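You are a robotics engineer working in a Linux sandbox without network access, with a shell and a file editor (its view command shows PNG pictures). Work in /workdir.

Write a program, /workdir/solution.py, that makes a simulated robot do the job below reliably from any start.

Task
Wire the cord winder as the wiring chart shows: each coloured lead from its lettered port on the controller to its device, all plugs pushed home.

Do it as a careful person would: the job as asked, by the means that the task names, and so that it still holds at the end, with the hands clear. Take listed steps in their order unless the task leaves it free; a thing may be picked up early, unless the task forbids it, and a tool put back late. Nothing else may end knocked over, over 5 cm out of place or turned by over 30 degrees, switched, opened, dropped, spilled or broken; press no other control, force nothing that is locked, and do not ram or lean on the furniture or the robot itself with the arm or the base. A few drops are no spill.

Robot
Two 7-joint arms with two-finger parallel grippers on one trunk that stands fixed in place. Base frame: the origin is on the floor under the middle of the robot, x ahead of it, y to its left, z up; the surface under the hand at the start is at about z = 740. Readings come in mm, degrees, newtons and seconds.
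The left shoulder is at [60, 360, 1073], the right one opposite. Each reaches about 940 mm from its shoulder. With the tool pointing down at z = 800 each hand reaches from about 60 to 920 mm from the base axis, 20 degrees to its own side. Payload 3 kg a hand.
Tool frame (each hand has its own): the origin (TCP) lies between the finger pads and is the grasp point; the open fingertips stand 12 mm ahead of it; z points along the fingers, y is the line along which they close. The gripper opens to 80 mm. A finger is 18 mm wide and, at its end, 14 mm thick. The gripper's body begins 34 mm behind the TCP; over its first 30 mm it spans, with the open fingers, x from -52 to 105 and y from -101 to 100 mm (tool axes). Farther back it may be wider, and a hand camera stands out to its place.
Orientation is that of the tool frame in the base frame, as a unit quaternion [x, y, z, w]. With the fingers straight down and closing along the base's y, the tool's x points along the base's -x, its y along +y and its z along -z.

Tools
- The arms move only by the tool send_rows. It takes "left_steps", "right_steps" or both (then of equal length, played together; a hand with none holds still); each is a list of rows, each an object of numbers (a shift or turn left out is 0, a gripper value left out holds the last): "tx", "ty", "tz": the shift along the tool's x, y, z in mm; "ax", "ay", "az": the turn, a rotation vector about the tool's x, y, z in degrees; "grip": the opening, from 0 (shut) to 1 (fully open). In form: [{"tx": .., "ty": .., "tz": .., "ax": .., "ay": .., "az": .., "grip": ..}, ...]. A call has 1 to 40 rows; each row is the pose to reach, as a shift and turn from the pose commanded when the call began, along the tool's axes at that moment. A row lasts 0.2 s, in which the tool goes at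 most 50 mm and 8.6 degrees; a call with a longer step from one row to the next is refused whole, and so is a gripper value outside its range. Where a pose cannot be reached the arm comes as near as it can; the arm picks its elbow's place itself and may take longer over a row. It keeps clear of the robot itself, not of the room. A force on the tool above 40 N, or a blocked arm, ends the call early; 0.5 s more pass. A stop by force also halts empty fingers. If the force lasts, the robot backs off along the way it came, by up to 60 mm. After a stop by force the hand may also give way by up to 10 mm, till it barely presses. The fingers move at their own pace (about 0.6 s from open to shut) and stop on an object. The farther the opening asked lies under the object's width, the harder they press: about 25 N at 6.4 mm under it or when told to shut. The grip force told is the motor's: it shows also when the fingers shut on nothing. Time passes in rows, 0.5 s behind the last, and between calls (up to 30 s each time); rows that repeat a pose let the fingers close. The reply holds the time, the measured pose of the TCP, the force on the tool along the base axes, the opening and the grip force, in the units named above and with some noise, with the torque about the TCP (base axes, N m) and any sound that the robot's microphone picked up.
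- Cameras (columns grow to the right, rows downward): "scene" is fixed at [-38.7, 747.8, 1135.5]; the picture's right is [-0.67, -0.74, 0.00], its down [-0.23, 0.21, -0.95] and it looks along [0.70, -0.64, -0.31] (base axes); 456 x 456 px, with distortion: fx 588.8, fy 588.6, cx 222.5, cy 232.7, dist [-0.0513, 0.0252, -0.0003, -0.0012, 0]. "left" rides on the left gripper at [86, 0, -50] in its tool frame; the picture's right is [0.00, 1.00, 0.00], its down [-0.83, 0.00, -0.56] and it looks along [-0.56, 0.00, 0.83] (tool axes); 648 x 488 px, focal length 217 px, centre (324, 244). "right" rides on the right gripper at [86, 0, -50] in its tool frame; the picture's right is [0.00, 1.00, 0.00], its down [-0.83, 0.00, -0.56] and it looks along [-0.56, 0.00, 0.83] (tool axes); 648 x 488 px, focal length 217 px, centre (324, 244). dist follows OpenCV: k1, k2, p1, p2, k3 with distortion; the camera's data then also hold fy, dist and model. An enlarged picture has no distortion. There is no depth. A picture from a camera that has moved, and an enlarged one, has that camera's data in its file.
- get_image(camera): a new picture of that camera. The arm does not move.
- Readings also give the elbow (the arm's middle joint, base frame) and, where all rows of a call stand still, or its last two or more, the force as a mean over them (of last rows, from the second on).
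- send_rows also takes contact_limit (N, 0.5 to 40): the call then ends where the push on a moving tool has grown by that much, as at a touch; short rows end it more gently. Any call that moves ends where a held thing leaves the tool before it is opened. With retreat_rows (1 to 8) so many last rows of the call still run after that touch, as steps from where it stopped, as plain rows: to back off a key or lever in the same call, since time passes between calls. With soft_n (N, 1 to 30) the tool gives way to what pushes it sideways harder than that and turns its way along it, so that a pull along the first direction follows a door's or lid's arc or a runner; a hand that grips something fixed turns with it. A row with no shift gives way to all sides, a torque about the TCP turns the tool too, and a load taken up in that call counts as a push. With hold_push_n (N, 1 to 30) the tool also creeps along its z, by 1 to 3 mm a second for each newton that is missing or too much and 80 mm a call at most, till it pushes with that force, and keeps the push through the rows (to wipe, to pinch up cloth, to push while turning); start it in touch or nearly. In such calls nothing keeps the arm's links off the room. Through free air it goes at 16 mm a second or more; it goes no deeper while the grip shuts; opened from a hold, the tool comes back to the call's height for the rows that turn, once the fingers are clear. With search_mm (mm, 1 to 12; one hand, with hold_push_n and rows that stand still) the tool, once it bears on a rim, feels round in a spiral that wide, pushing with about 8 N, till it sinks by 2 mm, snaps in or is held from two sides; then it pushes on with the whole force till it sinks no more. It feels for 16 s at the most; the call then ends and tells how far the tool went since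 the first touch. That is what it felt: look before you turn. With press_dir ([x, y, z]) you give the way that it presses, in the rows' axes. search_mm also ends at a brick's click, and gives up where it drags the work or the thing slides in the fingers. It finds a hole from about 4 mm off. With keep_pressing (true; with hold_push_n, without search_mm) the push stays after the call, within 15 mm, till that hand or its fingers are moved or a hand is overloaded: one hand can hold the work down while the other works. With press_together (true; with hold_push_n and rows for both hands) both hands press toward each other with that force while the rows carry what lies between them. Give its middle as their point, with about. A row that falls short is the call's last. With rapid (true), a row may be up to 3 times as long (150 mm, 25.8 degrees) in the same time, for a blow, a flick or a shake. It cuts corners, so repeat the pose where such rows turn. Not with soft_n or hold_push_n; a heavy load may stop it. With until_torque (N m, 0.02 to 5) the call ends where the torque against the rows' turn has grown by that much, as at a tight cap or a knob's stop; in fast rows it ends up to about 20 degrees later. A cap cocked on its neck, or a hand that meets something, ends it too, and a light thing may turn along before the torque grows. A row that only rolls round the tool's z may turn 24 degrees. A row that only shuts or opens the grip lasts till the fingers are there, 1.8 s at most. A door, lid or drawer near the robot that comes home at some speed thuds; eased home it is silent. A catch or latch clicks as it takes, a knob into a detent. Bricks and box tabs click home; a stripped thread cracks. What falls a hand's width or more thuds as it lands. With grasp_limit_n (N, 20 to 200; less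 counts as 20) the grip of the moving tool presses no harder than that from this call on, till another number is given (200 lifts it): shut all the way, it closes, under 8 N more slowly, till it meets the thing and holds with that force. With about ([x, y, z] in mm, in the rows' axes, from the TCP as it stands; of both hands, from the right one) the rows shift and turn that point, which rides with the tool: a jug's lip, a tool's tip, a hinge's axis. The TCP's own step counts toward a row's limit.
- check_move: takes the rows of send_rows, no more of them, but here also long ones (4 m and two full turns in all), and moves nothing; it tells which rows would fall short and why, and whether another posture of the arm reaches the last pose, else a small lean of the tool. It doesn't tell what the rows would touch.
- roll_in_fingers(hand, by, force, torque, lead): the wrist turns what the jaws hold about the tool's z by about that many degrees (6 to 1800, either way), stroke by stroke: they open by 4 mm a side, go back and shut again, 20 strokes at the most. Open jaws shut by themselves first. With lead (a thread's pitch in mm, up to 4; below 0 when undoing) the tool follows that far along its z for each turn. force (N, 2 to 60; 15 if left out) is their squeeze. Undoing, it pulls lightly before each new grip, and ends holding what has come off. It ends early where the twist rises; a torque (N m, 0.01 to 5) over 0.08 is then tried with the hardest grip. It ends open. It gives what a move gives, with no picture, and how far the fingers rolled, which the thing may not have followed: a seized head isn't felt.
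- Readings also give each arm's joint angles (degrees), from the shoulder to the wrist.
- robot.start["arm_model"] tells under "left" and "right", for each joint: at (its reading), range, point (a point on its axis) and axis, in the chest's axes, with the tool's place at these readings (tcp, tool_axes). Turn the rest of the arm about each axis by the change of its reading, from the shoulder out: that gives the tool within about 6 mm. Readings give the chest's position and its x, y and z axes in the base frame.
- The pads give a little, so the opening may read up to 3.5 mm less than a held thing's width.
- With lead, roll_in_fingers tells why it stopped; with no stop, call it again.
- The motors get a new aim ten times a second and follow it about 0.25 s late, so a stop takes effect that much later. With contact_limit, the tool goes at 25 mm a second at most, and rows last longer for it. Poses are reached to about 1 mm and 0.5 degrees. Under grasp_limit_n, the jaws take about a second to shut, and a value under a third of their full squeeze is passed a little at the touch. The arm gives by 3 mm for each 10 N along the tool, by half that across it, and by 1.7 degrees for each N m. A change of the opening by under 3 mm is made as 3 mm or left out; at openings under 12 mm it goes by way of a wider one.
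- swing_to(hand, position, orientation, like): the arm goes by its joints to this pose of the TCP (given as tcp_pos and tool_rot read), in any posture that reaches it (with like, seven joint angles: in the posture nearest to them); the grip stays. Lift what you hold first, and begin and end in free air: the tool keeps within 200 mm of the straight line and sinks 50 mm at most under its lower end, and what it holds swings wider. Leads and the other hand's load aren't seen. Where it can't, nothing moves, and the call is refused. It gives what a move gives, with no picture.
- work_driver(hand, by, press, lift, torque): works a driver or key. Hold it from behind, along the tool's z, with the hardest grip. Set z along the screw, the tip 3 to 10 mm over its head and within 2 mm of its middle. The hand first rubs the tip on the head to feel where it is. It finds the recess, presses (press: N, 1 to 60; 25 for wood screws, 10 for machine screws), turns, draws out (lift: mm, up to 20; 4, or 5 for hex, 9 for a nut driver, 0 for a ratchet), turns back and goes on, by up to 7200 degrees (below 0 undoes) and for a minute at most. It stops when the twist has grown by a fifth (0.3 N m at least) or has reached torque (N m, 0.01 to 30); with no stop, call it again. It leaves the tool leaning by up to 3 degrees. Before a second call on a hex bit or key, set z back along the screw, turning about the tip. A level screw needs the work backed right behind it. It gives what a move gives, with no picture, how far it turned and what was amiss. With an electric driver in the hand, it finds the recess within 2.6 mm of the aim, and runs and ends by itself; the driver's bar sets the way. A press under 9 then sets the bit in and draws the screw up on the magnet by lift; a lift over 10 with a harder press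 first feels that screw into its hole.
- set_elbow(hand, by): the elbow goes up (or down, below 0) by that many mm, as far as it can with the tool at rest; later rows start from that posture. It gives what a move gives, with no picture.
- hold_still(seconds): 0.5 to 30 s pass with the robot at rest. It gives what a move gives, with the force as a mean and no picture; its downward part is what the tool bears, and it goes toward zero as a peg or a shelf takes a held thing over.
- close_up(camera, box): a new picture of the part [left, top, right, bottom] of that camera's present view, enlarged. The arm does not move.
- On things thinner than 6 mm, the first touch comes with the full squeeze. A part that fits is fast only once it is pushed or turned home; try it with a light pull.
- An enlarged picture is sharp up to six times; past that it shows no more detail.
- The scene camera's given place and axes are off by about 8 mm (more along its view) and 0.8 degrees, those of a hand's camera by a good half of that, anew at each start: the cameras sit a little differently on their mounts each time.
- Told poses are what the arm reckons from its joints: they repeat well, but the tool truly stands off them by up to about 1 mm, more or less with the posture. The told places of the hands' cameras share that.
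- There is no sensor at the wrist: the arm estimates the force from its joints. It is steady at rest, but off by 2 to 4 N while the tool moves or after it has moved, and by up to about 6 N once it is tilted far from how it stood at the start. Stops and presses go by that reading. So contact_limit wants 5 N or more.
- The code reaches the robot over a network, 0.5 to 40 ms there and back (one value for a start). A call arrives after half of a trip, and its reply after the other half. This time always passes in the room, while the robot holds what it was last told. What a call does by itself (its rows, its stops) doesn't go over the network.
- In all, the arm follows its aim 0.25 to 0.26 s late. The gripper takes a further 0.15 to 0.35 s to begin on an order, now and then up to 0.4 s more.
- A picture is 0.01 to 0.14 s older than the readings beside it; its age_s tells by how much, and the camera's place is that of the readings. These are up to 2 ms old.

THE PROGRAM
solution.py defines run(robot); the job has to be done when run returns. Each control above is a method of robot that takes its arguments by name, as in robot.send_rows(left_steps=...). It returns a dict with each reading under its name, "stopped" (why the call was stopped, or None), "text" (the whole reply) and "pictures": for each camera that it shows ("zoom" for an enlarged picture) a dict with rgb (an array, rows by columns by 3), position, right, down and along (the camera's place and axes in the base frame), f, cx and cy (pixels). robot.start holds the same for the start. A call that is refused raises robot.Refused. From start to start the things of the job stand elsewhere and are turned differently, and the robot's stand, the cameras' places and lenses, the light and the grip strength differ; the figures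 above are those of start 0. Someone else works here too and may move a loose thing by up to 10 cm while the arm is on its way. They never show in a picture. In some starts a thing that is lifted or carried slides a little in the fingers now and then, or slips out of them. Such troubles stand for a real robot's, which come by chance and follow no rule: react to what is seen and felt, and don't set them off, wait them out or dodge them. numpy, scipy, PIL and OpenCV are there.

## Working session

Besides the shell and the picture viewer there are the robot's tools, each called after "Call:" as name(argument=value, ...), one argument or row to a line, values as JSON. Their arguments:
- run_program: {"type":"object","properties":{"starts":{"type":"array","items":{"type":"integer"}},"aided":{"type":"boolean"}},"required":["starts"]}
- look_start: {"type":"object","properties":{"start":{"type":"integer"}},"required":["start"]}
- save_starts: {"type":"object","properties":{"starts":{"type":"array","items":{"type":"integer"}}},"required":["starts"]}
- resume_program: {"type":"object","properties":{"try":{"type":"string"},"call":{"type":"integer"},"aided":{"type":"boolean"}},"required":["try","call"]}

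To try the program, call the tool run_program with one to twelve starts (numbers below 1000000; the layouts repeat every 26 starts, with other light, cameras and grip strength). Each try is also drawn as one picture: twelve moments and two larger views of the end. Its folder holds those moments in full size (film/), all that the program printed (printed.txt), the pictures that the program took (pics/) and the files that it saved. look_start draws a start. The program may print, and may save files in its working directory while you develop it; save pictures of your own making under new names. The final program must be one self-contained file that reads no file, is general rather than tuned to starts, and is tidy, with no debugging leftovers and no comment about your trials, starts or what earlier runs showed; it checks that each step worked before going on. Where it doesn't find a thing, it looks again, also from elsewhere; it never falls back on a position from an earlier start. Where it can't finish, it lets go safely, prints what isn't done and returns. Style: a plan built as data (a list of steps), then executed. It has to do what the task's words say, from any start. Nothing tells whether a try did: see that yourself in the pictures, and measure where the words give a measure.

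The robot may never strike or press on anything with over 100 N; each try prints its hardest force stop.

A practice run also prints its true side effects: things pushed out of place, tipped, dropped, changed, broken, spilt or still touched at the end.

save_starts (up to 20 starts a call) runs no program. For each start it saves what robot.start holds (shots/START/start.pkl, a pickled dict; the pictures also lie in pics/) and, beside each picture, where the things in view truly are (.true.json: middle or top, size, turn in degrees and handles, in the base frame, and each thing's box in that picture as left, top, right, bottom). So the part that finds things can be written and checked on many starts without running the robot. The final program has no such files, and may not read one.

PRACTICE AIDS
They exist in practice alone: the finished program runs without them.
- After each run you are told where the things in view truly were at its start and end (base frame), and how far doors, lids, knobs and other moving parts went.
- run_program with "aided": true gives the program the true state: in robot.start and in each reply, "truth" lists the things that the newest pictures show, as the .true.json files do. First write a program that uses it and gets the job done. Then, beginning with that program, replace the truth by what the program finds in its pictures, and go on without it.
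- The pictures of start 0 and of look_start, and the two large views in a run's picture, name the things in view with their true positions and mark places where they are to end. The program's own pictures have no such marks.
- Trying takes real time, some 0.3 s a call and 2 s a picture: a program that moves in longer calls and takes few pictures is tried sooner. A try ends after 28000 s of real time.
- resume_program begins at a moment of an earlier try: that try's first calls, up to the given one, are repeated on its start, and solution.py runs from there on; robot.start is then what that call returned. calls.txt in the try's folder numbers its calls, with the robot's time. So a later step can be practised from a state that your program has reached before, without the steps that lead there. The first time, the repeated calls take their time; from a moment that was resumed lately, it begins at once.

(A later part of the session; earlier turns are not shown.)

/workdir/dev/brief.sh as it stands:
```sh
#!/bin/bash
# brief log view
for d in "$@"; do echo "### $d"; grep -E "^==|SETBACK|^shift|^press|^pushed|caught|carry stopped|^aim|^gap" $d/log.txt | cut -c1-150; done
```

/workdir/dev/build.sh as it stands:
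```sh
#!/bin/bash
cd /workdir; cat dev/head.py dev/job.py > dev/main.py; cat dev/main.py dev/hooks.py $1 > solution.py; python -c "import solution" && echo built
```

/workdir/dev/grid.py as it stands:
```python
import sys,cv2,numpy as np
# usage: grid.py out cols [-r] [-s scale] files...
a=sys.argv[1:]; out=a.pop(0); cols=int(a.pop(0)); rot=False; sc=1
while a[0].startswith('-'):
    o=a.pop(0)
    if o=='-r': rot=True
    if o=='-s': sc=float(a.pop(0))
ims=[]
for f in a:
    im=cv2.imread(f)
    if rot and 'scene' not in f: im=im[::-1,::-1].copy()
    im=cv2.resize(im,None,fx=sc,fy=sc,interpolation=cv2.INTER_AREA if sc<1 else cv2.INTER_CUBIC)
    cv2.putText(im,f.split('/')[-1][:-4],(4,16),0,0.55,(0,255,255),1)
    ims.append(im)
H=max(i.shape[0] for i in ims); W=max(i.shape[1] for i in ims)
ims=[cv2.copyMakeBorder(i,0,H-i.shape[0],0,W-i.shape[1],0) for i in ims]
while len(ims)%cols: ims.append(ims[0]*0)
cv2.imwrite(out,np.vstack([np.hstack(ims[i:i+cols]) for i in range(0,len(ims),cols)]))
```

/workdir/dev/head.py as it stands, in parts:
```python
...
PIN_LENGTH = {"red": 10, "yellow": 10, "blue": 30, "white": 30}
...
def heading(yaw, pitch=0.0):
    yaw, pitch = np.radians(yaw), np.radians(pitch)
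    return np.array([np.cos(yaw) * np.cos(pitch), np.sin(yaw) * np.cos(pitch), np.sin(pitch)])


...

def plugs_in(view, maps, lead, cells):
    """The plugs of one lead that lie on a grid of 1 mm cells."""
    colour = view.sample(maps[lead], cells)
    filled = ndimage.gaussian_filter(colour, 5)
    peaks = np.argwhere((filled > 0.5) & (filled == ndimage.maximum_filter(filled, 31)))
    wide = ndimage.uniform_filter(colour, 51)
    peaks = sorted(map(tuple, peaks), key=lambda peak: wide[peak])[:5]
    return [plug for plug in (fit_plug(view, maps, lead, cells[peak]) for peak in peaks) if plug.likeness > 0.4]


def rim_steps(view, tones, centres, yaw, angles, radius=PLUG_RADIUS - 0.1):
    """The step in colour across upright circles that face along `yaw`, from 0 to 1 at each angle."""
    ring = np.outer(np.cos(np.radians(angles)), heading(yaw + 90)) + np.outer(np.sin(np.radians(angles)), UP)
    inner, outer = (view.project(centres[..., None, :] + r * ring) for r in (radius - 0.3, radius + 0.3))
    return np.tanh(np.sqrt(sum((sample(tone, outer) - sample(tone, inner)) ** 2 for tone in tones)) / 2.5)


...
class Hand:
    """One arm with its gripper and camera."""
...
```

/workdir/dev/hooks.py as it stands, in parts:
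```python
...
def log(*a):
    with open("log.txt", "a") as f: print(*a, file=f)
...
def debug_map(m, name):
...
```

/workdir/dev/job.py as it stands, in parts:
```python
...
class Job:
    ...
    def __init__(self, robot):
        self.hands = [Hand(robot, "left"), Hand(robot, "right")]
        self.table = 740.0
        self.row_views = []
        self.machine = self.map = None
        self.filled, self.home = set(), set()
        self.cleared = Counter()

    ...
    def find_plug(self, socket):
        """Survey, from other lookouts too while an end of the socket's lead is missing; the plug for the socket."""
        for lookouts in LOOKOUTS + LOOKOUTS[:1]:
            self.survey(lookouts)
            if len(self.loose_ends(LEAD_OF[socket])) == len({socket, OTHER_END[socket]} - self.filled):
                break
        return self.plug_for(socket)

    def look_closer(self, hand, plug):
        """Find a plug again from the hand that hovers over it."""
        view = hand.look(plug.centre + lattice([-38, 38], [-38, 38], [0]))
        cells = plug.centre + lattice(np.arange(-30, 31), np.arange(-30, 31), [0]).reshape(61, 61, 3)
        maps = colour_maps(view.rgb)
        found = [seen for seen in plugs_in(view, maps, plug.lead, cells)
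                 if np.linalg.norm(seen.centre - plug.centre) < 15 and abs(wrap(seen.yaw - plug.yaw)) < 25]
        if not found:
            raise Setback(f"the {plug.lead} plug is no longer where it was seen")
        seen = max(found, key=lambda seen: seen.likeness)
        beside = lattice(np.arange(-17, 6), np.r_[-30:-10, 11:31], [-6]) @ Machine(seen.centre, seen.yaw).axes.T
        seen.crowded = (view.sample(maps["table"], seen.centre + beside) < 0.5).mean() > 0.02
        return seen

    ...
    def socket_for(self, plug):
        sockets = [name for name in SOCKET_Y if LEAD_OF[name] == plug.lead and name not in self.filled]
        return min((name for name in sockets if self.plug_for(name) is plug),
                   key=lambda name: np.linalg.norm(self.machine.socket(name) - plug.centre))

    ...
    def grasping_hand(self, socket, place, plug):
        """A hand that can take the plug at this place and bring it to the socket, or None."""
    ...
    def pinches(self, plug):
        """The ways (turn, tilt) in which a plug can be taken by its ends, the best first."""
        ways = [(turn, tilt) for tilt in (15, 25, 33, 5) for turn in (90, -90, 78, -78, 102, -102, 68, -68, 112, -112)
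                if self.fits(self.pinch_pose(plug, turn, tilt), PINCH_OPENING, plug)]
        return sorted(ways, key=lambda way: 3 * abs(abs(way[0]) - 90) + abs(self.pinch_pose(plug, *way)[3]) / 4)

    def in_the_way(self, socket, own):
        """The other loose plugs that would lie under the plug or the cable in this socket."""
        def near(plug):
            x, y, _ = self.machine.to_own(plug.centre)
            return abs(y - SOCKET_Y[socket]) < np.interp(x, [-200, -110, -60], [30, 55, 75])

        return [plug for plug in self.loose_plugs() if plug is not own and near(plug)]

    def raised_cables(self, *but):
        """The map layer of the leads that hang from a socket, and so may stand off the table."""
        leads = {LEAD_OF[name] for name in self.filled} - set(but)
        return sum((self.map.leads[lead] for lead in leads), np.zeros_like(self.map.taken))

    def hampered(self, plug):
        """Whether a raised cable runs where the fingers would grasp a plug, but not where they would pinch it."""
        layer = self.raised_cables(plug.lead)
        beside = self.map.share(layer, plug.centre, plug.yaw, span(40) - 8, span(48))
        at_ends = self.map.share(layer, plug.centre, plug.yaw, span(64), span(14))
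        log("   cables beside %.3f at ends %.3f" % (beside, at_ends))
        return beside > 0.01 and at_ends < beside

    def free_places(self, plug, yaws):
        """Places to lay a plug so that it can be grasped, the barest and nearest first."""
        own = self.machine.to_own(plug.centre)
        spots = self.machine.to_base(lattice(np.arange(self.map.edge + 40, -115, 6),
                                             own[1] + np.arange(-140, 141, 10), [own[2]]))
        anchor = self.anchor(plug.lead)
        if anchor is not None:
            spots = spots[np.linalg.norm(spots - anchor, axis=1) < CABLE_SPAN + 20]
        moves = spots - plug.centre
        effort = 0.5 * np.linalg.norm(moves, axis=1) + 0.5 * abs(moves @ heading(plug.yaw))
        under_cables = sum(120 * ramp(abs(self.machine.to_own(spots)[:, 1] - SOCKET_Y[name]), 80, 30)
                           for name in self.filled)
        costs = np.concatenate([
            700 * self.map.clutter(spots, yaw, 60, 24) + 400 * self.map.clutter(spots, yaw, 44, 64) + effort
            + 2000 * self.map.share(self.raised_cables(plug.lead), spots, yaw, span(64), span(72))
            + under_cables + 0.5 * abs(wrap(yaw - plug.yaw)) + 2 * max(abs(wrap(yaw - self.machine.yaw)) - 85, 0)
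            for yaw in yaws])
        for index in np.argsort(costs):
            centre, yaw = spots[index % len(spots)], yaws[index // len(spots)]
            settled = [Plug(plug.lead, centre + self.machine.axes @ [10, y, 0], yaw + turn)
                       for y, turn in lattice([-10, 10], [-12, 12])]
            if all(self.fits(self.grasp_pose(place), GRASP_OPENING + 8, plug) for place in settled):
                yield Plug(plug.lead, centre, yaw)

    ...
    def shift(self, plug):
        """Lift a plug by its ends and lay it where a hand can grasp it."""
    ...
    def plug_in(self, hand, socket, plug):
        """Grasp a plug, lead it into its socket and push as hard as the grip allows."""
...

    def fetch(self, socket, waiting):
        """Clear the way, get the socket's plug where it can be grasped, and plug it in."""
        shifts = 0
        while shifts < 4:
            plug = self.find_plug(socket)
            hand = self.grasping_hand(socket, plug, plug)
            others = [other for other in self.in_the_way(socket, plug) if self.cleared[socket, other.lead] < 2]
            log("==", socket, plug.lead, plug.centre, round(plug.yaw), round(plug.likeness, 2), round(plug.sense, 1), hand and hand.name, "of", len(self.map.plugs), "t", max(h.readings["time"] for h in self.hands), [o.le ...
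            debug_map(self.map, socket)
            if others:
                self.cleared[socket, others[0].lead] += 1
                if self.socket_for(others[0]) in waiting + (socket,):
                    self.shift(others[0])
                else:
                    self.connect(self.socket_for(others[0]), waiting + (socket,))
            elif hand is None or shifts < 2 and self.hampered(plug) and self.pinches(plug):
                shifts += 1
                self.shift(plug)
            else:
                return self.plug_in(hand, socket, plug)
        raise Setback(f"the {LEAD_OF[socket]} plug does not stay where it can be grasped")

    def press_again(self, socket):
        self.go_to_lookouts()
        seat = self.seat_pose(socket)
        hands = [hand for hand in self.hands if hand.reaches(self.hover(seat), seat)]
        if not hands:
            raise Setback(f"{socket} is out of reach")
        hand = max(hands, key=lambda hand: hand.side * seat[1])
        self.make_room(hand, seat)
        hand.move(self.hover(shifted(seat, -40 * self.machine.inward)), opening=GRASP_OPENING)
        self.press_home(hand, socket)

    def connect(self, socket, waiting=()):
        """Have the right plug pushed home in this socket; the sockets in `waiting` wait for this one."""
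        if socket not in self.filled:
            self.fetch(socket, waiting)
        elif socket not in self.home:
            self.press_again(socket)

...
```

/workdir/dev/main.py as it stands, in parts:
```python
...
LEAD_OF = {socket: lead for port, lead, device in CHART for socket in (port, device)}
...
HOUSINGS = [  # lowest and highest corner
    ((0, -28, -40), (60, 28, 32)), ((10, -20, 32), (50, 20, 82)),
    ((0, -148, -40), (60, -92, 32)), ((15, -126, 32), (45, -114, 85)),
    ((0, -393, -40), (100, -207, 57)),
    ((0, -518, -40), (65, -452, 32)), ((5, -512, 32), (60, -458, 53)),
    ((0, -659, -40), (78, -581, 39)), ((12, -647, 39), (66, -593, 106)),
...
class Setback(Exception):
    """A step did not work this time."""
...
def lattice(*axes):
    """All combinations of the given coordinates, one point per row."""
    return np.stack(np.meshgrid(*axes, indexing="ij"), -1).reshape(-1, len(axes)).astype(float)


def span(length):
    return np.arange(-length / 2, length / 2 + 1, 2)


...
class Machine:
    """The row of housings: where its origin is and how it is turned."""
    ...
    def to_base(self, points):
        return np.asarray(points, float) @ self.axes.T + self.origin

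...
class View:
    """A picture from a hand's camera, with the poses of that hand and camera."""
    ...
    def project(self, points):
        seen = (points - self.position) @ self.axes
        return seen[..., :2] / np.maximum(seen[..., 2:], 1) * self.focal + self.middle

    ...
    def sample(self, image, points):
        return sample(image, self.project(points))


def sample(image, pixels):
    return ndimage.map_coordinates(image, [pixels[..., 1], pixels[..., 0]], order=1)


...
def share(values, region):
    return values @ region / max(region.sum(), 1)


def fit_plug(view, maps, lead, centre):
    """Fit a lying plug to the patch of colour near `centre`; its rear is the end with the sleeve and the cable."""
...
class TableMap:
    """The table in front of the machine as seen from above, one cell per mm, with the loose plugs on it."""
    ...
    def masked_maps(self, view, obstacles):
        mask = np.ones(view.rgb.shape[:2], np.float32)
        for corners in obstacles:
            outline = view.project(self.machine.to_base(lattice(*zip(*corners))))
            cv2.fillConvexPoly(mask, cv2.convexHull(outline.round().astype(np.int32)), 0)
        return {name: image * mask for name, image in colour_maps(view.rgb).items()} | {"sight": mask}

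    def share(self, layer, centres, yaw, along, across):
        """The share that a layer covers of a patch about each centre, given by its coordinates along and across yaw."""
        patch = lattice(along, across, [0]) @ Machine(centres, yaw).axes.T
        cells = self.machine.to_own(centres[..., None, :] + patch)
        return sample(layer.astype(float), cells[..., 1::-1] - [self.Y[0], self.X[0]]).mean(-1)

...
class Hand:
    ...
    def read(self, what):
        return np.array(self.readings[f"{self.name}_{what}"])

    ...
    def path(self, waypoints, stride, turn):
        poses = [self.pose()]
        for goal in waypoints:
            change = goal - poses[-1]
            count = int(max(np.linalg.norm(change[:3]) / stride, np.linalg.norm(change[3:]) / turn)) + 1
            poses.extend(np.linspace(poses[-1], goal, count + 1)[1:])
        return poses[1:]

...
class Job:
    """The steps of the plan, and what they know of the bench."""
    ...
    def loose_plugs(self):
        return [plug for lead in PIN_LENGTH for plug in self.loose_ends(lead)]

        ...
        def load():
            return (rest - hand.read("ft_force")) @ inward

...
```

```bash
cd /workdir; sed -n '/== B/,/== D/p' runs/020_start13/log.txt | grep -v drive | cut -c1-170; echo; sed -n '/== motor/,$p' runs/020_start14/log.txt | grep -v "drive\|^gap" | cut -c1-190; echo; grep -v "drive\|^gap\|^enter\|^aim\|^pushed" runs/020_start17/log.txt | sed -n '/== B/,$p' | cut -c1-190
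```

```text
== B blue [579.  181.3 747.4] 126 0.96 1.5 left of 6 t 206.8 []
   cables beside 0.000 at ends 0.000
SETBACK connect B the blue plug is no longer where it was seen
== B blue [578.6 181.2 747.4] 126 0.96 1.6 left of 6 t 227.4 []
   cables beside 0.000 at ends 0.000
SETBACK connect B the blue plug is no longer where it was seen
== B blue [578.3 181.6 747.4] 126 0.96 1.5 left of 6 t 248.0 []
   cables beside 0.000 at ends 0.000
down left blue seen [577.  182.9 747.4] 126 0.43 0.4 crowded False touched False [0.6 0.3 0.1 0.  0.1]
grasp width 13.9 28.7
aim B rear [-0.9  0.  -0.4] pitch -0.5 clarity 0.88 0.37 holes [array([ 0. ,  0.5, -0.5])]
enter depth 4.1 [-25.9   0.2  -0.3   0.    0.2] [ 0.6 -2.4 -0.2] 
pushed True True
== D white [ 600.7 -198.6  747.4] -95 0.91 0.7 right of 5 t 306.3 []

== motor red [ 744.1 -323.5  747.3] -78 0.99 1.6 None of 1 t 498.6 []
shift red [ 744.1 -323.5  747.3] -78 to [ 667.4 -353.6  747.3] -78 (90, 15)
down right red seen [ 744.3 -323.5  747.3] -78 0.99 1.7 crowded True touched False [-0.  -0.4 -0.1  0.   0.2]
pinch width 29.0
carry stopped [ 735.9 -324.3  779.    11.9   15.1] [0.6 0.5 1.2] 23.8 stopped in row 3 (right hand): the held thing left the tool; the commanded pose is now the measured one
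SETBACK connect motor the plug slipped or its cable is caught
== motor red [ 743.6 -319.4  747.3] -75 0.99 1.6 None of 1 t 518.6 []
shift red [ 743.6 -319.4  747.3] -75 to [ 649.4 -349.5  747.3] -75 (90, 15)
down right red seen [ 743.4 -320.2  747.3] -76 0.99 1.7 crowded True touched False [-0.  -0.5  0.7 -0.1 -0.1]
pinch width 29.0
== motor red [ 651.4 -348.7  747.3] -75 0.99 1.6 right of 1 t 547.3 []
   cables beside 0.000 at ends 0.014
down right red seen [ 650.9 -349.8  747.3] -76 0.75 1.3 crowded False touched False [-0.1 -0.  -0.1 -0.4 -0.1]
grasp width 13.9 34.3
aim motor rear [-1.   0.1 -0.4] pitch 0.0 clarity 0.91 0.68 holes [array([ 0. , -0.7, -0.6])]
enter depth 2.6 [-7.4  0.1  0.1  0.1 -0.1] [-6.3 -0.4  2. ] 
pushed True True
   unreachable [765.8 240.  789.9   0.1  25. ] right hand would fall short: row 2, 3 (row 2: the arm would meet the other arm; short by 179.0 mm and 7.0 degrees; no clear posture reaches the
press False gap 1.5

== B blue [652.5 122.4 747.5] 99 0.96 0.8 left of 6 t 232.7 []
   cables beside 0.130 at ends 0.116
shift blue [652.5 122.4 747.5] 99 to [607.3 122.4 747.5] 84 (-90, 15)
down left blue seen [651.9 123.9 747.5] 97 1.0 1.3 crowded True touched False [ 0.5 -1.5  1.9 -0.1  0.2]
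pinch width 9.5
SETBACK connect B the blue plug is not between the fingers
== B blue [652.7 119.6 747.5] 103 0.96 0.9 left of 6 t 252.9 []
   cables beside 0.124 at ends 0.114
shift blue [652.7 119.6 747.5] 103 to [607.3 119.6 747.5] 88 (-90, 15)
down left blue seen [652.2 120.5 747.5] 102 1.0 1.6 crowded True touched False [ 0.3 -0.7  2.  -0.1  0. ]
pinch width 0.0
SETBACK connect B the blue plug is not between the fingers
== B blue [658.5 116.2 747.5] 105 0.95 0.8 left of 6 t 273.6 []
   cables beside 0.120 at ends 0.107
shift blue [658.5 116.2 747.5] 105 to [613.3 116.2 747.5] 90 (-90, 15)
down left blue seen [657.3 117.1 747.5] 104 1.0 1.7 crowded True touched False [ 0.6 -1.1  2.1 -0.3  0.2]
pinch width 29.1
carry stopped [650.8 115.4 771.   13.3  14.9] [-0.8 -0.3  0.4] 16.3 stopped in row 2 (left hand): the held thing left the tool; the commanded pose is now the measured one
SETBACK connect B the plug slipped or its cable is caught
== B blue [655.6 119.6 747.5] 101 0.95 0.9 left of 6 t 294.4 []
   cables beside 0.124 at ends 0.103
shift blue [655.6 119.6 747.5] 101 to [607.3 119.6 747.5] 86 (-90, 15)
down left blue seen [655.1 120.5 747.5] 98 1.0 1.7 crowded True touched False [ 1.3 -1.8  2.1 -0.6  0.5]
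pinch width 0.0
SETBACK connect B the blue plug is not between the fingers
== D white [ 659.5 -336.5  747.5] -90 0.93 0.9 right of 7 t 316.9 []
   cables beside 0.000 at ends 0.000
down right white seen [ 658.9 -335.9  747.5] -89 0.72 0.7 crowded True touched False [ 0.2 -0.4 -0.4 -0.2 -0.2]
grasp width 13.5 40.8
== sensor white [667.2 212.4 747.5] 87 0.93 0.9 left of 6 t 374.9 ['blue']
== B blue [656.5 117.8 747.5] 102 0.94 0.9 left of 5 t 374.9 []
   cables beside 0.171 at ends 0.220
down left blue seen [655.4 118.8 747.5] 101 0.6 1.0 crowded True touched False [ 1.2 -0.1  2.7 -0.2 -0.1]
grasp width 13.3 41.1
== sensor white [667.  213.3 747.5] 87 0.89 0.8 left of 4 t 434.9 []
   cables beside 0.084 at ends 0.064
shift white [667.  213.3 747.5] 87 to [624.3 213.3 747.5] 87 (-90, 15)
down left white seen [666.2 213.8 747.5] 89 0.94 1.0 crowded True touched False [ 0.4  0.6  0.   0.2 -0.1]
pinch width 29.1
== sensor white [623.3 214.9 747.5] 94 0.93 1.0 left of 5 t 462.6 []
   cables beside 0.000 at ends 0.000
down left white seen [622.9 215.9 747.5] 95 0.65 0.8 crowded False touched False [ 0.6 -0.5  0.6  0.1  0.1]
grasp width 13.7 41.2
== lamp yellow [679.  285.2 747.5] 84 0.96 1.7 left of 5 t 513.7 []
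   cables beside 0.000 at ends 0.007
down left yellow seen [678.7 285.4 747.5] 84 0.75 1.0 crowded False touched False [ 0.1 -0.2  0.3  0.   0.1]
grasp width 13.9 40.6
== counter blue [ 696.5 -424.1  747.5] -90 0.93 1.7 None of 3 t 560.8 ['red']
== motor red [ 721.2 -318.   747.5] -90 0.98 1.6 None of 4 t 560.8 ['blue']
shift blue [ 696.4 -424.2  747.5] -89 to [ 654.4 -424.2  747.5] -89 (90, 15)
down right blue seen [ 695.9 -424.2  747.5] -89 0.98 1.7 crowded True touched False [-0.2 -0.7  0.2  0.2  0.1]
pinch width 29.1
== motor red [ 721.6 -317.4  747.5] -90 0.98 1.7 None of 4 t 590.6 ['blue']
shift blue [ 656.  -424.3  747.5] -89 to [ 613.4 -424.3  747.5] -89 (90, 15)
down right blue seen [ 655.3 -425.   747.5] -88 0.99 1.7 crowded True touched False [ 0.  -0.1  0.2  0.4 -0.2]
pinch width 29.1
== motor red [ 722.  -317.7  747.5] -90 0.98 1.6 None of 5 t 617.5 []
shift red [ 722.  -317.7  747.5] -90 to [ 666.4 -317.7  747.5] -75 (90, 15)
down right red seen [ 720.8 -318.5  747.5] -90 0.99 1.6 crowded True touched False [-0.1  0.2 -0.4  0.1  0.4]
pinch width 29.1
== motor red [ 667.9 -317.4  747.5] -76 0.99 1.6 right of 6 t 645.8 []
   cables beside 0.000 at ends 0.021
down right red seen [ 667.7 -316.9  747.5] -75 0.77 1.1 crowded False touched False [-0.4 -0.1 -0.6  0.1  0.3]
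grasp width 13.7 41.4
== counter blue [ 614.7 -424.4  747.5] -90 0.97 1.7 right of 1 t 691.9 []
   cables beside 0.000 at ends 0.085
down right blue seen [ 613.7 -424.3  747.5] -90 0.75 1.1 crowded False touched False [ 0.2  0.3  0.1  0.2 -0.3]
grasp width 13.7 40.7
```

```bash
cd /workdir; ls runs/020_start17/map* runs/020_start13/map* | xargs -n1 basename | tr '\n' ' '; dev/brief.sh runs/020_start18 | grep -v "^aim\|^pushed\|^gap"
```

```text
map01_A.jpg map03_C.jpg map04_C.jpg map06_B.jpg map07_B.jpg map08_B.jpg map10_D.jpg map12_sensor.jpg map14_lamp.jpg map15_lamp.jpg map17_counter.jpg map18_motor.jpg map19_motor.jpg map20_motor.jpg map21_motor.jpg map23_counter.jpg map24_counter.jpg map01_A.jpg map02_A.jpg map04_C.jpg map05_C.jpg map07_B.jpg map08_B.jpg map09_B.jpg map10_B.jpg map11_D.jpg map13_sensor.jpg map14_B.jpg map16_sensor.jpg map17_sensor.jpg map19_lamp.jpg map21_counter.jpg map22_motor.jpg map23_motor.jpg map24_motor.jpg map25_motor.jpg map27_counter.jpg ### runs/020_start18
== A yellow [ 762.3 -208.7  747.1] -73 0.97 1.3 None of 9 t 56.4 []
shift yellow [ 762.3 -208.7  747.1] -73 to [ 637.4 -238.9  747.1] -73 (90, 33)
SETBACK connect A there is no room for the fingers at the yellow plug
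== A yellow [ 762.3 -209.3  747.1] -73 0.97 1.3 None of 7 t 69.5 []
shift yellow [ 762.3 -209.3  747.1] -73 to [ 637.4 -239.6  747.1] -73 (90, 33)
== A yellow [ 635.1 -238.8  747.1] -75 0.98 1.6 right of 7 t 101.3 []
== C red [730.  291.  747.1] 92 0.98 1.6 None of 5 t 160.1 []
shift red [730.  291.  747.1] 92 to [594.4 290.8 747.1] 77 (-90, 15)
== C red [595.8 290.3 747.1] 80 0.99 1.7 left of 5 t 191.2 []
== B blue [651.7 154.4 747.1] 95 0.93 1.1 left of 6 t 249.3 []
shift blue [651.7 154.4 747.1] 95 to [606.7 154.3 747.1] 80 (-90, 15)
== B blue [606.3 154.6 747.1] 82 0.93 1.6 left of 6 t 276.7 []
SETBACK connect D no loose white plug is in sight
== D white [ 648.2 -373.3  747.1] -97 0.84 1.0 right of 5 t 371.2 []
== sensor white [727.7 165.4 747.1] 83 0.91 0.9 None of 6 t 432.9 []
shift white [727.7 165.4 747.1] 83 to [600.6 185.2 747.1] 83 (-90, 15)
== sensor white [604.1 185.7 747.1] 101 0.91 0.7 left of 5 t 463.5 []
== lamp yellow [655.6 307.4 747.1] 95 0.99 1.7 left of 5 t 517.1 []
== counter blue [ 706.8 -377.7  747.1] -76 0.93 1.7 None of 5 t 563.5 ['red']
== motor red [ 718.8 -236.2  747.1] -73 0.99 1.6 None of 4 t 563.5 ['blue']
shift blue [ 706.7 -377.7  747.1] -76 to [ 667.6 -387.7  747.1] -76 (90, 15)
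== motor red [ 719.2 -236.3  747.1] -72 0.98 1.6 None of 2 t 592.5 []
shift red [ 719.2 -236.3  747.1] -72 to [ 595.4 -276.6  747.1] -72 (90, 15)
== motor red [ 602.3 -278.8  747.1] -107 0.99 1.7 right of 2 t 624.5 []
== counter blue [ 668.2 -387.6  747.1] -76 0.94 1.7 None of 2 t 670.2 []
shift blue [ 668.2 -387.6  747.1] -76 to [ 631.7 -407.7  747.1] -76 (90, 15)
== counter blue [ 633.2 -406.9  747.1] -82 0.94 1.7 right of 1 t 697.2 []
```

```bash
cd /workdir; ls runs/020_start13/pics | sed -n '1,400p' | tr '\n' ' ' | cut -c1-900; grep -n "close_up\|get_image" runs/020_start13/calls.txt | awk '$2>200 && $2<260'; echo; grep -n "close_up\|get_image" runs/020_start17/calls.txt | awk '$2>225 && $2<260'; grep -n "close_up\|get_image" runs/020_start18/calls.txt | awk '$2>310 && $2<380'
```

```text
000_left.json 000_left.png 000_right.json 000_right.png 000_scene.json 000_scene.png 002_left.json 002_left.png 004_right.json 004_right.png 007_left.json 007_left.png 010_left.json 010_left.png 012_left.json 012_left.png 015_right.json 015_right.png 017_right.json 017_right.png 019_right.json 019_right.png 027_left.json 027_left.png 028_right.json 028_right.png 044_left.json 044_left.png 045_right.json 045_right.png 052_zoom.json 052_zoom.png 062_zoom.json 062_zoom.png 087_left.json 087_left.png 088_right.json 088_right.png 094_zoom.json 094_zoom.png 105_left.json 105_left.png 106_right.json 106_right.png 113_zoom.json 113_zoom.png 121_zoom.json 121_zoom.png 140_left.json 140_left.png 141_right.json 141_right.png 147_zoom.json 147_zoom.png 153_left.json 153_left.png 154_right.json 154_right.png 159_zoom.json 159_zoom.png 165_left.json 165_left.png 166_right.json 166_right.png 172_zoom.j
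116:116 206.8 s get_image
117:117 206.8 s get_image
122:122 216.3 s close_up
127:127 227.4 s get_image
128:128 227.4 s get_image
133:133 236.9 s close_up
138:138 248.0 s get_image
139:139 248.1 s get_image
144:144 257.4 s close_up

128:128 232.7 s get_image
129:129 232.7 s get_image
135:135 238.8 s close_up
142:142 252.9 s get_image
143:143 253.0 s get_image
149:149 258.8 s close_up
192:192 336.2 s get_image
193:193 336.2 s get_image
196:196 341.8 s get_image
197:197 341.8 s get_image
200:200 349.0 s get_image
201:201 349.0 s get_image
204:204 354.8 s get_image
205:205 354.8 s get_image
206:206 357.7 s get_image
207:207 357.7 s get_image
210:210 363.7 s get_image
211:211 363.8 s get_image
214:214 371.2 s get_image
215:215 371.3 s get_image
219:219 379.1 s close_up
```

```bash
cd /workdir; ls runs/020_start17/pics | grep zoom.png | sed -n '7,12p' | tr '\n' ' '; ls runs/020_start18/pics | grep png | sed -n '36,56p' | tr '\n' ' '; python dev/grid.py dev/g.png 3 -s 0.7 runs/020_start13/pics/147_zoom.png runs/020_start13/pics/172_zoom.png $(ls runs/020_start17/pics/*zoom.png | sed -n '7,10p')
```

```text
162_zoom.png 177_zoom.png 192_zoom.png 209_zoom.png 224_zoom.png 232_zoom.png 185_zoom.png 194_zoom.png 224_left.png 225_right.png 229_left.png 230_right.png 233_left.png 234_right.png 237_left.png 238_right.png 239_left.png 240_right.png 244_left.png 245_right.png 248_left.png 249_right.png 253_zoom.png 262_zoom.png 290_left.png 291_right.png 296_zoom.png 
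```

View /workdir/dev/g.png

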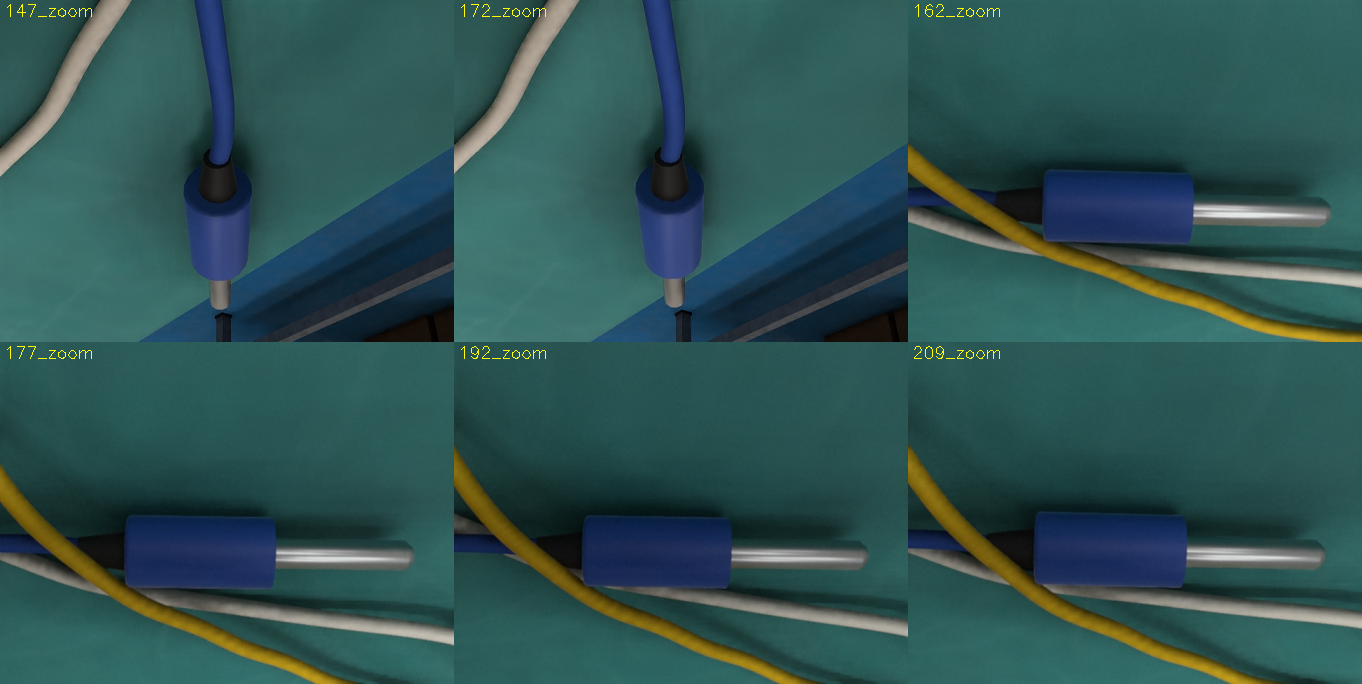

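```bash
cd /workdir; python dev/grid.py dev/g.png 2 -r runs/020_start18/pics/224_left.png runs/020_start18/pics/225_right.png runs/020_start18/pics/248_left.png runs/020_start18/pics/249_right.png; cat dev/sv.py | head -30
```

```text
import sys,glob,pickle; sys.path.insert(0,'/workdir/dev')
import numpy as np, cv2
from main import *
def load(i):
    d=pickle.load(open(sorted(glob.glob(f'/workdir/runs/*_start{i}/survey.pkl'))[-1],'rb'))
    vs=[]
    for x in d['views']:
        v=View.__new__(View); v.__dict__.update(x); v.rgb=v.rgb.astype(np.float32); vs.append(v)
    return vs, Machine(d['origin'],d['yaw']), d['table']
def ortho(vs,m,table,X=np.arange(-250,20),Y=np.arange(-760,160)):
    cells=m.to_base(lattice(X,Y,[0])).reshape(len(X),len(Y),3); cells[...,2]=table+3
    best=np.full(cells.shape[:2],1e9); im=np.zeros(cells.shape)
    for v in vs:
        px=v.project(cells); ok=(px>1).all(-1)&(px<np.array(v.rgb.shape[1::-1])-2).all(-1)
        d=np.where(ok,np.linalg.norm(cells-v.position,axis=-1)/v.focal,1e9)
        take=d<best; best=np.minimum(best,d)
        im[take]=np.stack([sample(v.rgb[...,c],px) for c in range(3)],-1)[take]
    return im
if __name__=='__main__':
    from data import grid
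    ims=[]
    for i in map(int,sys.argv[1:]):
        im=np.clip(ortho(*load(i))[::-1,::-1]*1.3,0,255).astype(np.uint8).copy(); cv2.putText(im,str(i),(5,20),0,0.7,(255,255,0),2); ims.append(im)
    grid(ims,2)
```

View /workdir/dev/g.png

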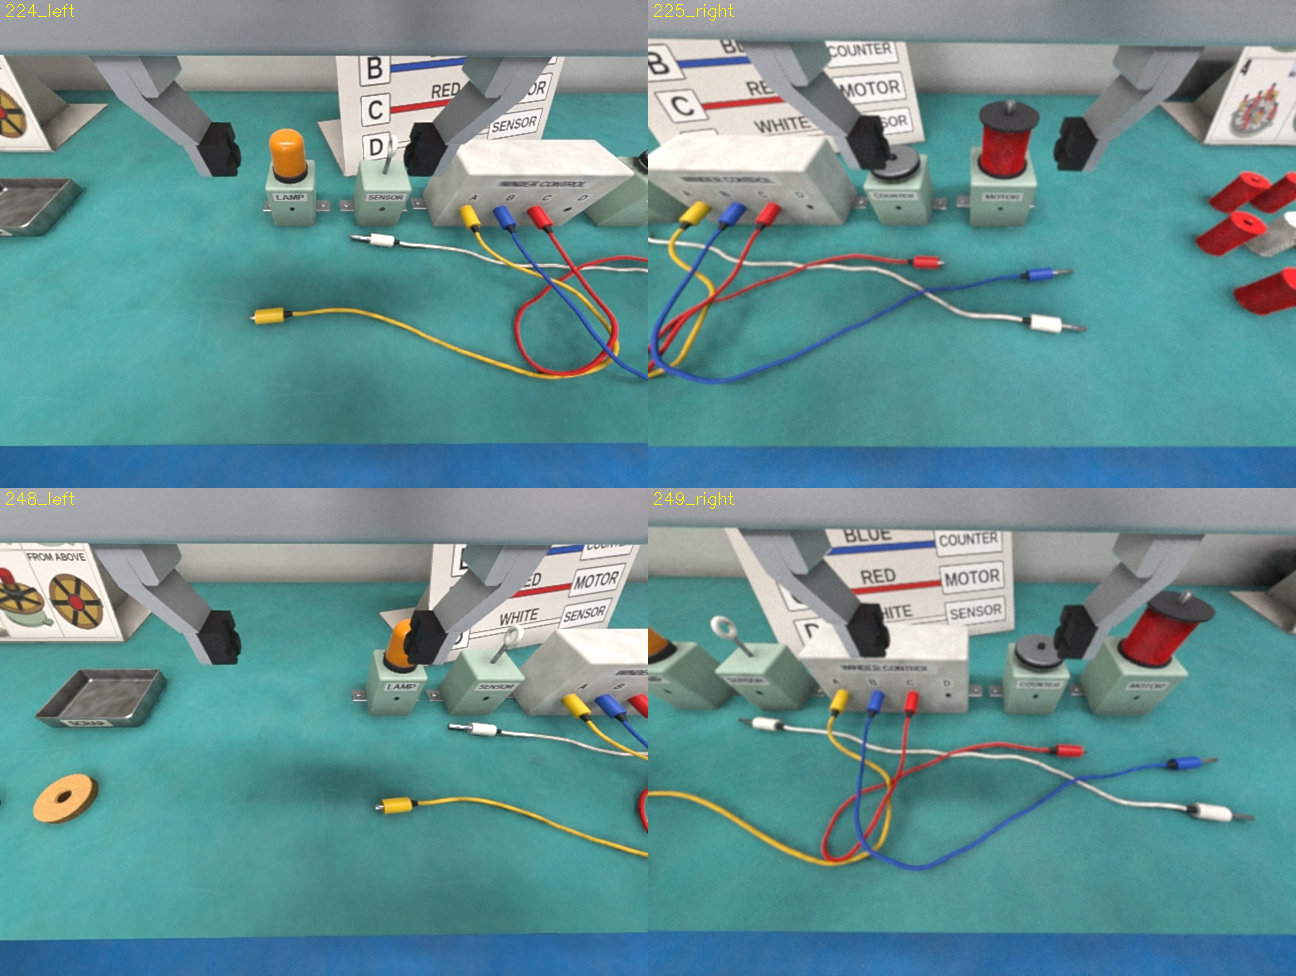

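```bash
cd /workdir; cat > dev/pv.py <<'EOF'
import sys,json,glob,re; sys.path.insert(0,'/workdir/dev')
import numpy as np, cv2
from main import *
import main
main.log=lambda *a:None
np.set_printoptions(precision=2,suppress=True,linewidth=160)
def pview(png):
    j=json.load(open(png[:-4]+'.json')); v=View.__new__(View)
    v.rgb=cv2.imread(png)[...,::-1].astype(np.float32); v.focal=j['f']; v.middle=np.array([j['cx'],j['cy']])-0.5
    v.position=np.array(j['position']); v.axes=np.array([j['right'],j['down'],j['along']]).T
    return v
def machine(d):
    m=re.search(r'origin=array\(\[(.*?)\]\), yaw=np.float64\((.*?)\)',open(d+'/log.txt').read())
    return Machine(np.array([float(x) for x in m.group(1).split(',')]),float(m.group(2)))
EOF
python - <<'EOF'
import sys; sys.path.insert(0,'/workdir/dev')
from pv import *
d='/workdir/runs/020_start18'; m=machine(d)
for f in ('224_left','225_right','249_right'):
    v=pview(f'{d}/pics/{f}.png')
    T=TableMap([v],m,740,HOUSINGS)
    cells=m.to_base(lattice(T.X,T.Y,[0])).reshape(len(T.X),len(T.Y),3); cells[...,2]=747.5
    e=list(T.X).index(T.edge); cells=cells[e+2:]
    maps=T.masked_maps(v,HOUSINGS); colour=v.sample(maps['white'],cells)
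    filled=ndimage.gaussian_filter(colour,5); wide=ndimage.uniform_filter(colour,51)
    peaks=np.argwhere((filled>0.3)&(filled==ndimage.maximum_filter(filled,31)))
    print(f,T.edge,[(p.lead,p.centre[:2].round(),round(p.likeness,2)) for p in T.plugs])
    for p in sorted(map(tuple,peaks),key=lambda p:wide[p])[:8]: print('  ',cells[p][:2].round(),'%.2f %.3f'%(filled[p],wide[p]),'%.2f'%fit_plug(v,maps,'white',cells[p]).likeness, v.rgb[tuple(v.project(cells[p]).round().astype(int)[::-1])])
EOF
```

```text
224_left -235 [('yellow', array([657., 309.]), np.float64(0.98))]
   [ 792. -143.] 0.36 0.031 -0.18 [78. 94. 85.]
   [750. 112.] 0.51 0.135 -0.16 [246. 248. 238.]
   [720.  -6.] 0.46 0.142 0.07 [221. 211. 199.]
   [728.  33.] 0.54 0.153 -0.17 [236. 237. 228.]
   [753. 138.] 0.51 0.162 0.32 [255. 255. 250.]
   [ 716. -141.] 0.49 0.175 -0.50 [204. 198. 190.]
   [ 719. -100.] 0.59 0.179 -0.08 [157. 158. 153.]
   [719. -50.] 0.53 0.229 -0.08 [202. 196. 187.]
225_right -239 [('red', array([ 723., -233.]), np.float64(0.96)), ('blue', array([ 707., -375.]), np.float64(0.93))]
   [ 710. -401.] 0.37 0.047 -0.26 [119. 129. 132.]
   [ 722. -252.] 0.41 0.081 0.10 [178. 174. 174.]
   [742.  47.] 0.46 0.127 -0.19 [211. 211. 202.]
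   [ 655. -333.] 0.51 0.137 0.40 [247. 241. 233.]
   [ 676. -249.] 0.50 0.137 -0.09 [206. 201. 193.]
   [755. 128.] 0.57 0.176 -0.15 [239. 244. 233.]
   [ 696. -214.] 0.51 0.177 -0.05 [200. 197. 186.]
   [752. 100.] 0.57 0.190 -0.22 [248. 246. 235.]
249_right -239 [('red', array([ 721., -233.]), np.float64(0.93)), ('white', array([ 647., -367.]), np.float64(0.83)), ('white', array([762., 172.]), np.float64(0.82)), ('blue', array([ 705., -370.]), np.float64(0.78))]
   [ 710. -402.] 0.34 0.035 -0.22 [106. 114. 114.]
   [ 653. -332.] 0.50 0.145 0.83 [221. 219. 211.]
   [ 675. -243.] 0.51 0.147 -0.14 [208. 207. 201.]
   [647. -16.] 0.37 0.150 -0.27 [104.  95.  93.]
   [754. 134.] 0.56 0.162 0.82 [236. 237. 232.]
   [675.  -6.] 0.34 0.180 -0.30 [150.  68.  66.]
   [750.  91.] 0.59 0.198 -0.18 [231. 230. 224.]
   [745.  69.] 0.57 0.208 -0.18 [190. 194. 182.]
```

```bash
cd /workdir; python - <<'EOF'
s=open('dev/head.py').read()
old=s[s.index('def plugs_in('):s.index('def rim_steps(')]
new='''def plugs_in(view, maps, lead, cells, least_likeness=0.4):
    """The plugs of one lead that lie on a grid of 1 mm cells."""
    colour = view.sample(maps[lead], cells)
    filled = ndimage.gaussian_filter(colour, 5)
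    peaks = np.argwhere((filled > 0.5) & (filled == ndimage.maximum_filter(filled, 31)))
    standing_out = filled - ndimage.uniform_filter(colour, 51)
    peaks = sorted(map(tuple, peaks), key=lambda peak: -standing_out[peak])[:7]
    plugs = (fit_plug(view, maps, lead, cells[peak]) for peak in peaks)
    return [plug for plug in plugs if plug.likeness > least_likeness]


'''
s=s.replace(old,new)
open('dev/head.py','w').write(s)
EOF
cat >> dev/hooks.py <<'EOF'
_truth = []
_look = Hand.look
class _Spy:
    def __init__(self, robot): self._r = robot
    def __getattr__(self, name):
        value = getattr(self._r, name)
        if name != "get_image": return value
        def call(**kw):
            reply = value(**kw); _truth.append(reply.get("truth")); return reply
        return call
_run = run
def run(robot): _run(_Spy(robot))
_survey = Job.survey
def _checked_survey(self, *a):
    _survey(self, *a)
    if not _truth[-1]: return
    things = [t for tr in _truth[-2:] for t in (tr["things"] if isinstance(tr, dict) else tr) if t["name"].endswith(" plug")]
    things = {(t["name"].split()[0], tuple(t["centre"])) for t in things if t["centre"][2] < 770 or t["centre"][0] < self.machine.origin[0] - 40}
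    mine = {id(p): (p, p.centre + (PIN_LENGTH[p.lead] - 10) / 2 * heading(p.yaw)) for p in self.loose_plugs()}
    for lead, c in things:
        near = [k for k, (p, m) in mine.items() if p.lead == lead and np.linalg.norm(m[:2] - c[:2]) < 7]
        if near: mine.pop(near[0])
        else: log("MISS", lead, c, "t", max(h.readings["time"] for h in self.hands))
    for p, m in mine.values(): log("FALSE", p.lead, m, round(p.yaw), round(p.likeness, 2), "t", max(h.readings["time"] for h in self.hands))
Job.survey = _checked_survey
EOF
sed -i 's/\^==|/^==|MISS|FALSE|^short|/' dev/brief.sh; dev/build.sh;  python - <<'EOF'
import sys; sys.path.insert(0,'/workdir/dev')
from pv import *
import time
d='/workdir/runs/020_start18'; m=machine(d)
for f in ('224_left','225_right','249_right'):
    v=pview(f'{d}/pics/{f}.png'); t=time.time()
    T=TableMap([v],m,740,HOUSINGS)
    print(f,T.edge,[(p.lead,p.centre[:2].round().tolist(),round(float(p.likeness),2)) for p in T.plugs],time.time()-t)
EOF
```

```text
built
224_left -235 [('yellow', [657.0, 309.0], 0.98), ('white', [760.0, 172.0], 0.9)] 1.1402857303619385
225_right -239 [('red', [723.0, -233.0], 0.96), ('blue', [707.0, -375.0], 0.93), ('white', [648.0, -371.0], 0.9)] 1.3572232723236084
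249_right -239 [('red', [721.0, -233.0], 0.93), ('white', [762.0, 172.0], 0.84), ('white', [647.0, -367.0], 0.82), ('blue', [705.0, -370.0], 0.78)] 1.0733511447906494
```

```bash
cd /workdir; python - <<'EOF'
s=open('dev/job.py').read()
s=s.replace("plugs_in(view, maps, plug.lead, cells)\n","plugs_in(view, maps, plug.lead, cells, 0.1)\n")
old=s[s.index('    def hampered('):s.index('    def free_places(')]
new='''    def hampered(self, socket, plug):
        """Whether shifting a plug first is the better bet, given raised cables near it and what has failed before."""
        cables = self.raised_cables(plug.lead)
        beside = self.map.share(cables, plug.centre, plug.yaw, span(40) - 8, span(48))
        at_ends = self.map.share(cables, plug.centre, plug.yaw, span(64), span(14))
        log("   cables beside %.3f at ends %.3f" % (beside, at_ends))
        return beside + 0.03 * self.tries[socket, "grasp"] > 0.04 + at_ends + 0.07 * self.tries[socket, "shift"]

'''
s=s.replace(old,new)
old=s[s.index('    def fetch('):s.index('    def press_again(')]
new='''    def fetch(self, socket, waiting):
        """Clear the way, get the socket's plug where it can be grasped, and plug it in."""
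        for _ in range(8):
            plug = self.find_plug(socket)
            hand = self.grasping_hand(socket, plug, plug)
            others = [other for other in self.in_the_way(socket, plug) if self.tries[socket, other.lead] < 2]
            log("==", socket, plug.lead, plug.centre, round(plug.yaw), round(plug.likeness, 2), round(plug.sense, 1), hand and hand.name, "of", len(self.map.plugs), "t", max(h.readings["time"] for h in self.hands), [o.lead for o in others])
            debug_map(self.map, socket)
            if others:
                self.tries[socket, others[0].lead] += 1
                if self.socket_for(others[0]) in waiting + (socket,):
                    self.shift(others[0])
                else:
                    self.connect(self.socket_for(others[0]), waiting + (socket,))
            elif hand is None or self.hampered(socket, plug) and self.pinches(plug):
                self.tries[socket, "shift"] += 1
                self.shift(plug)
            else:
                self.tries[socket, "grasp"] += 1
                return self.plug_in(hand, socket, plug)
        raise Setback(f"the {LEAD_OF[socket]} plug does not stay where it can be grasped")

'''
s=s.replace(old,new)
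s=s.replace("self.cleared = Counter()","self.tries = Counter()")
open('dev/job.py','w').write(s)
EOF
dev/build.sh
```

```text
built
```

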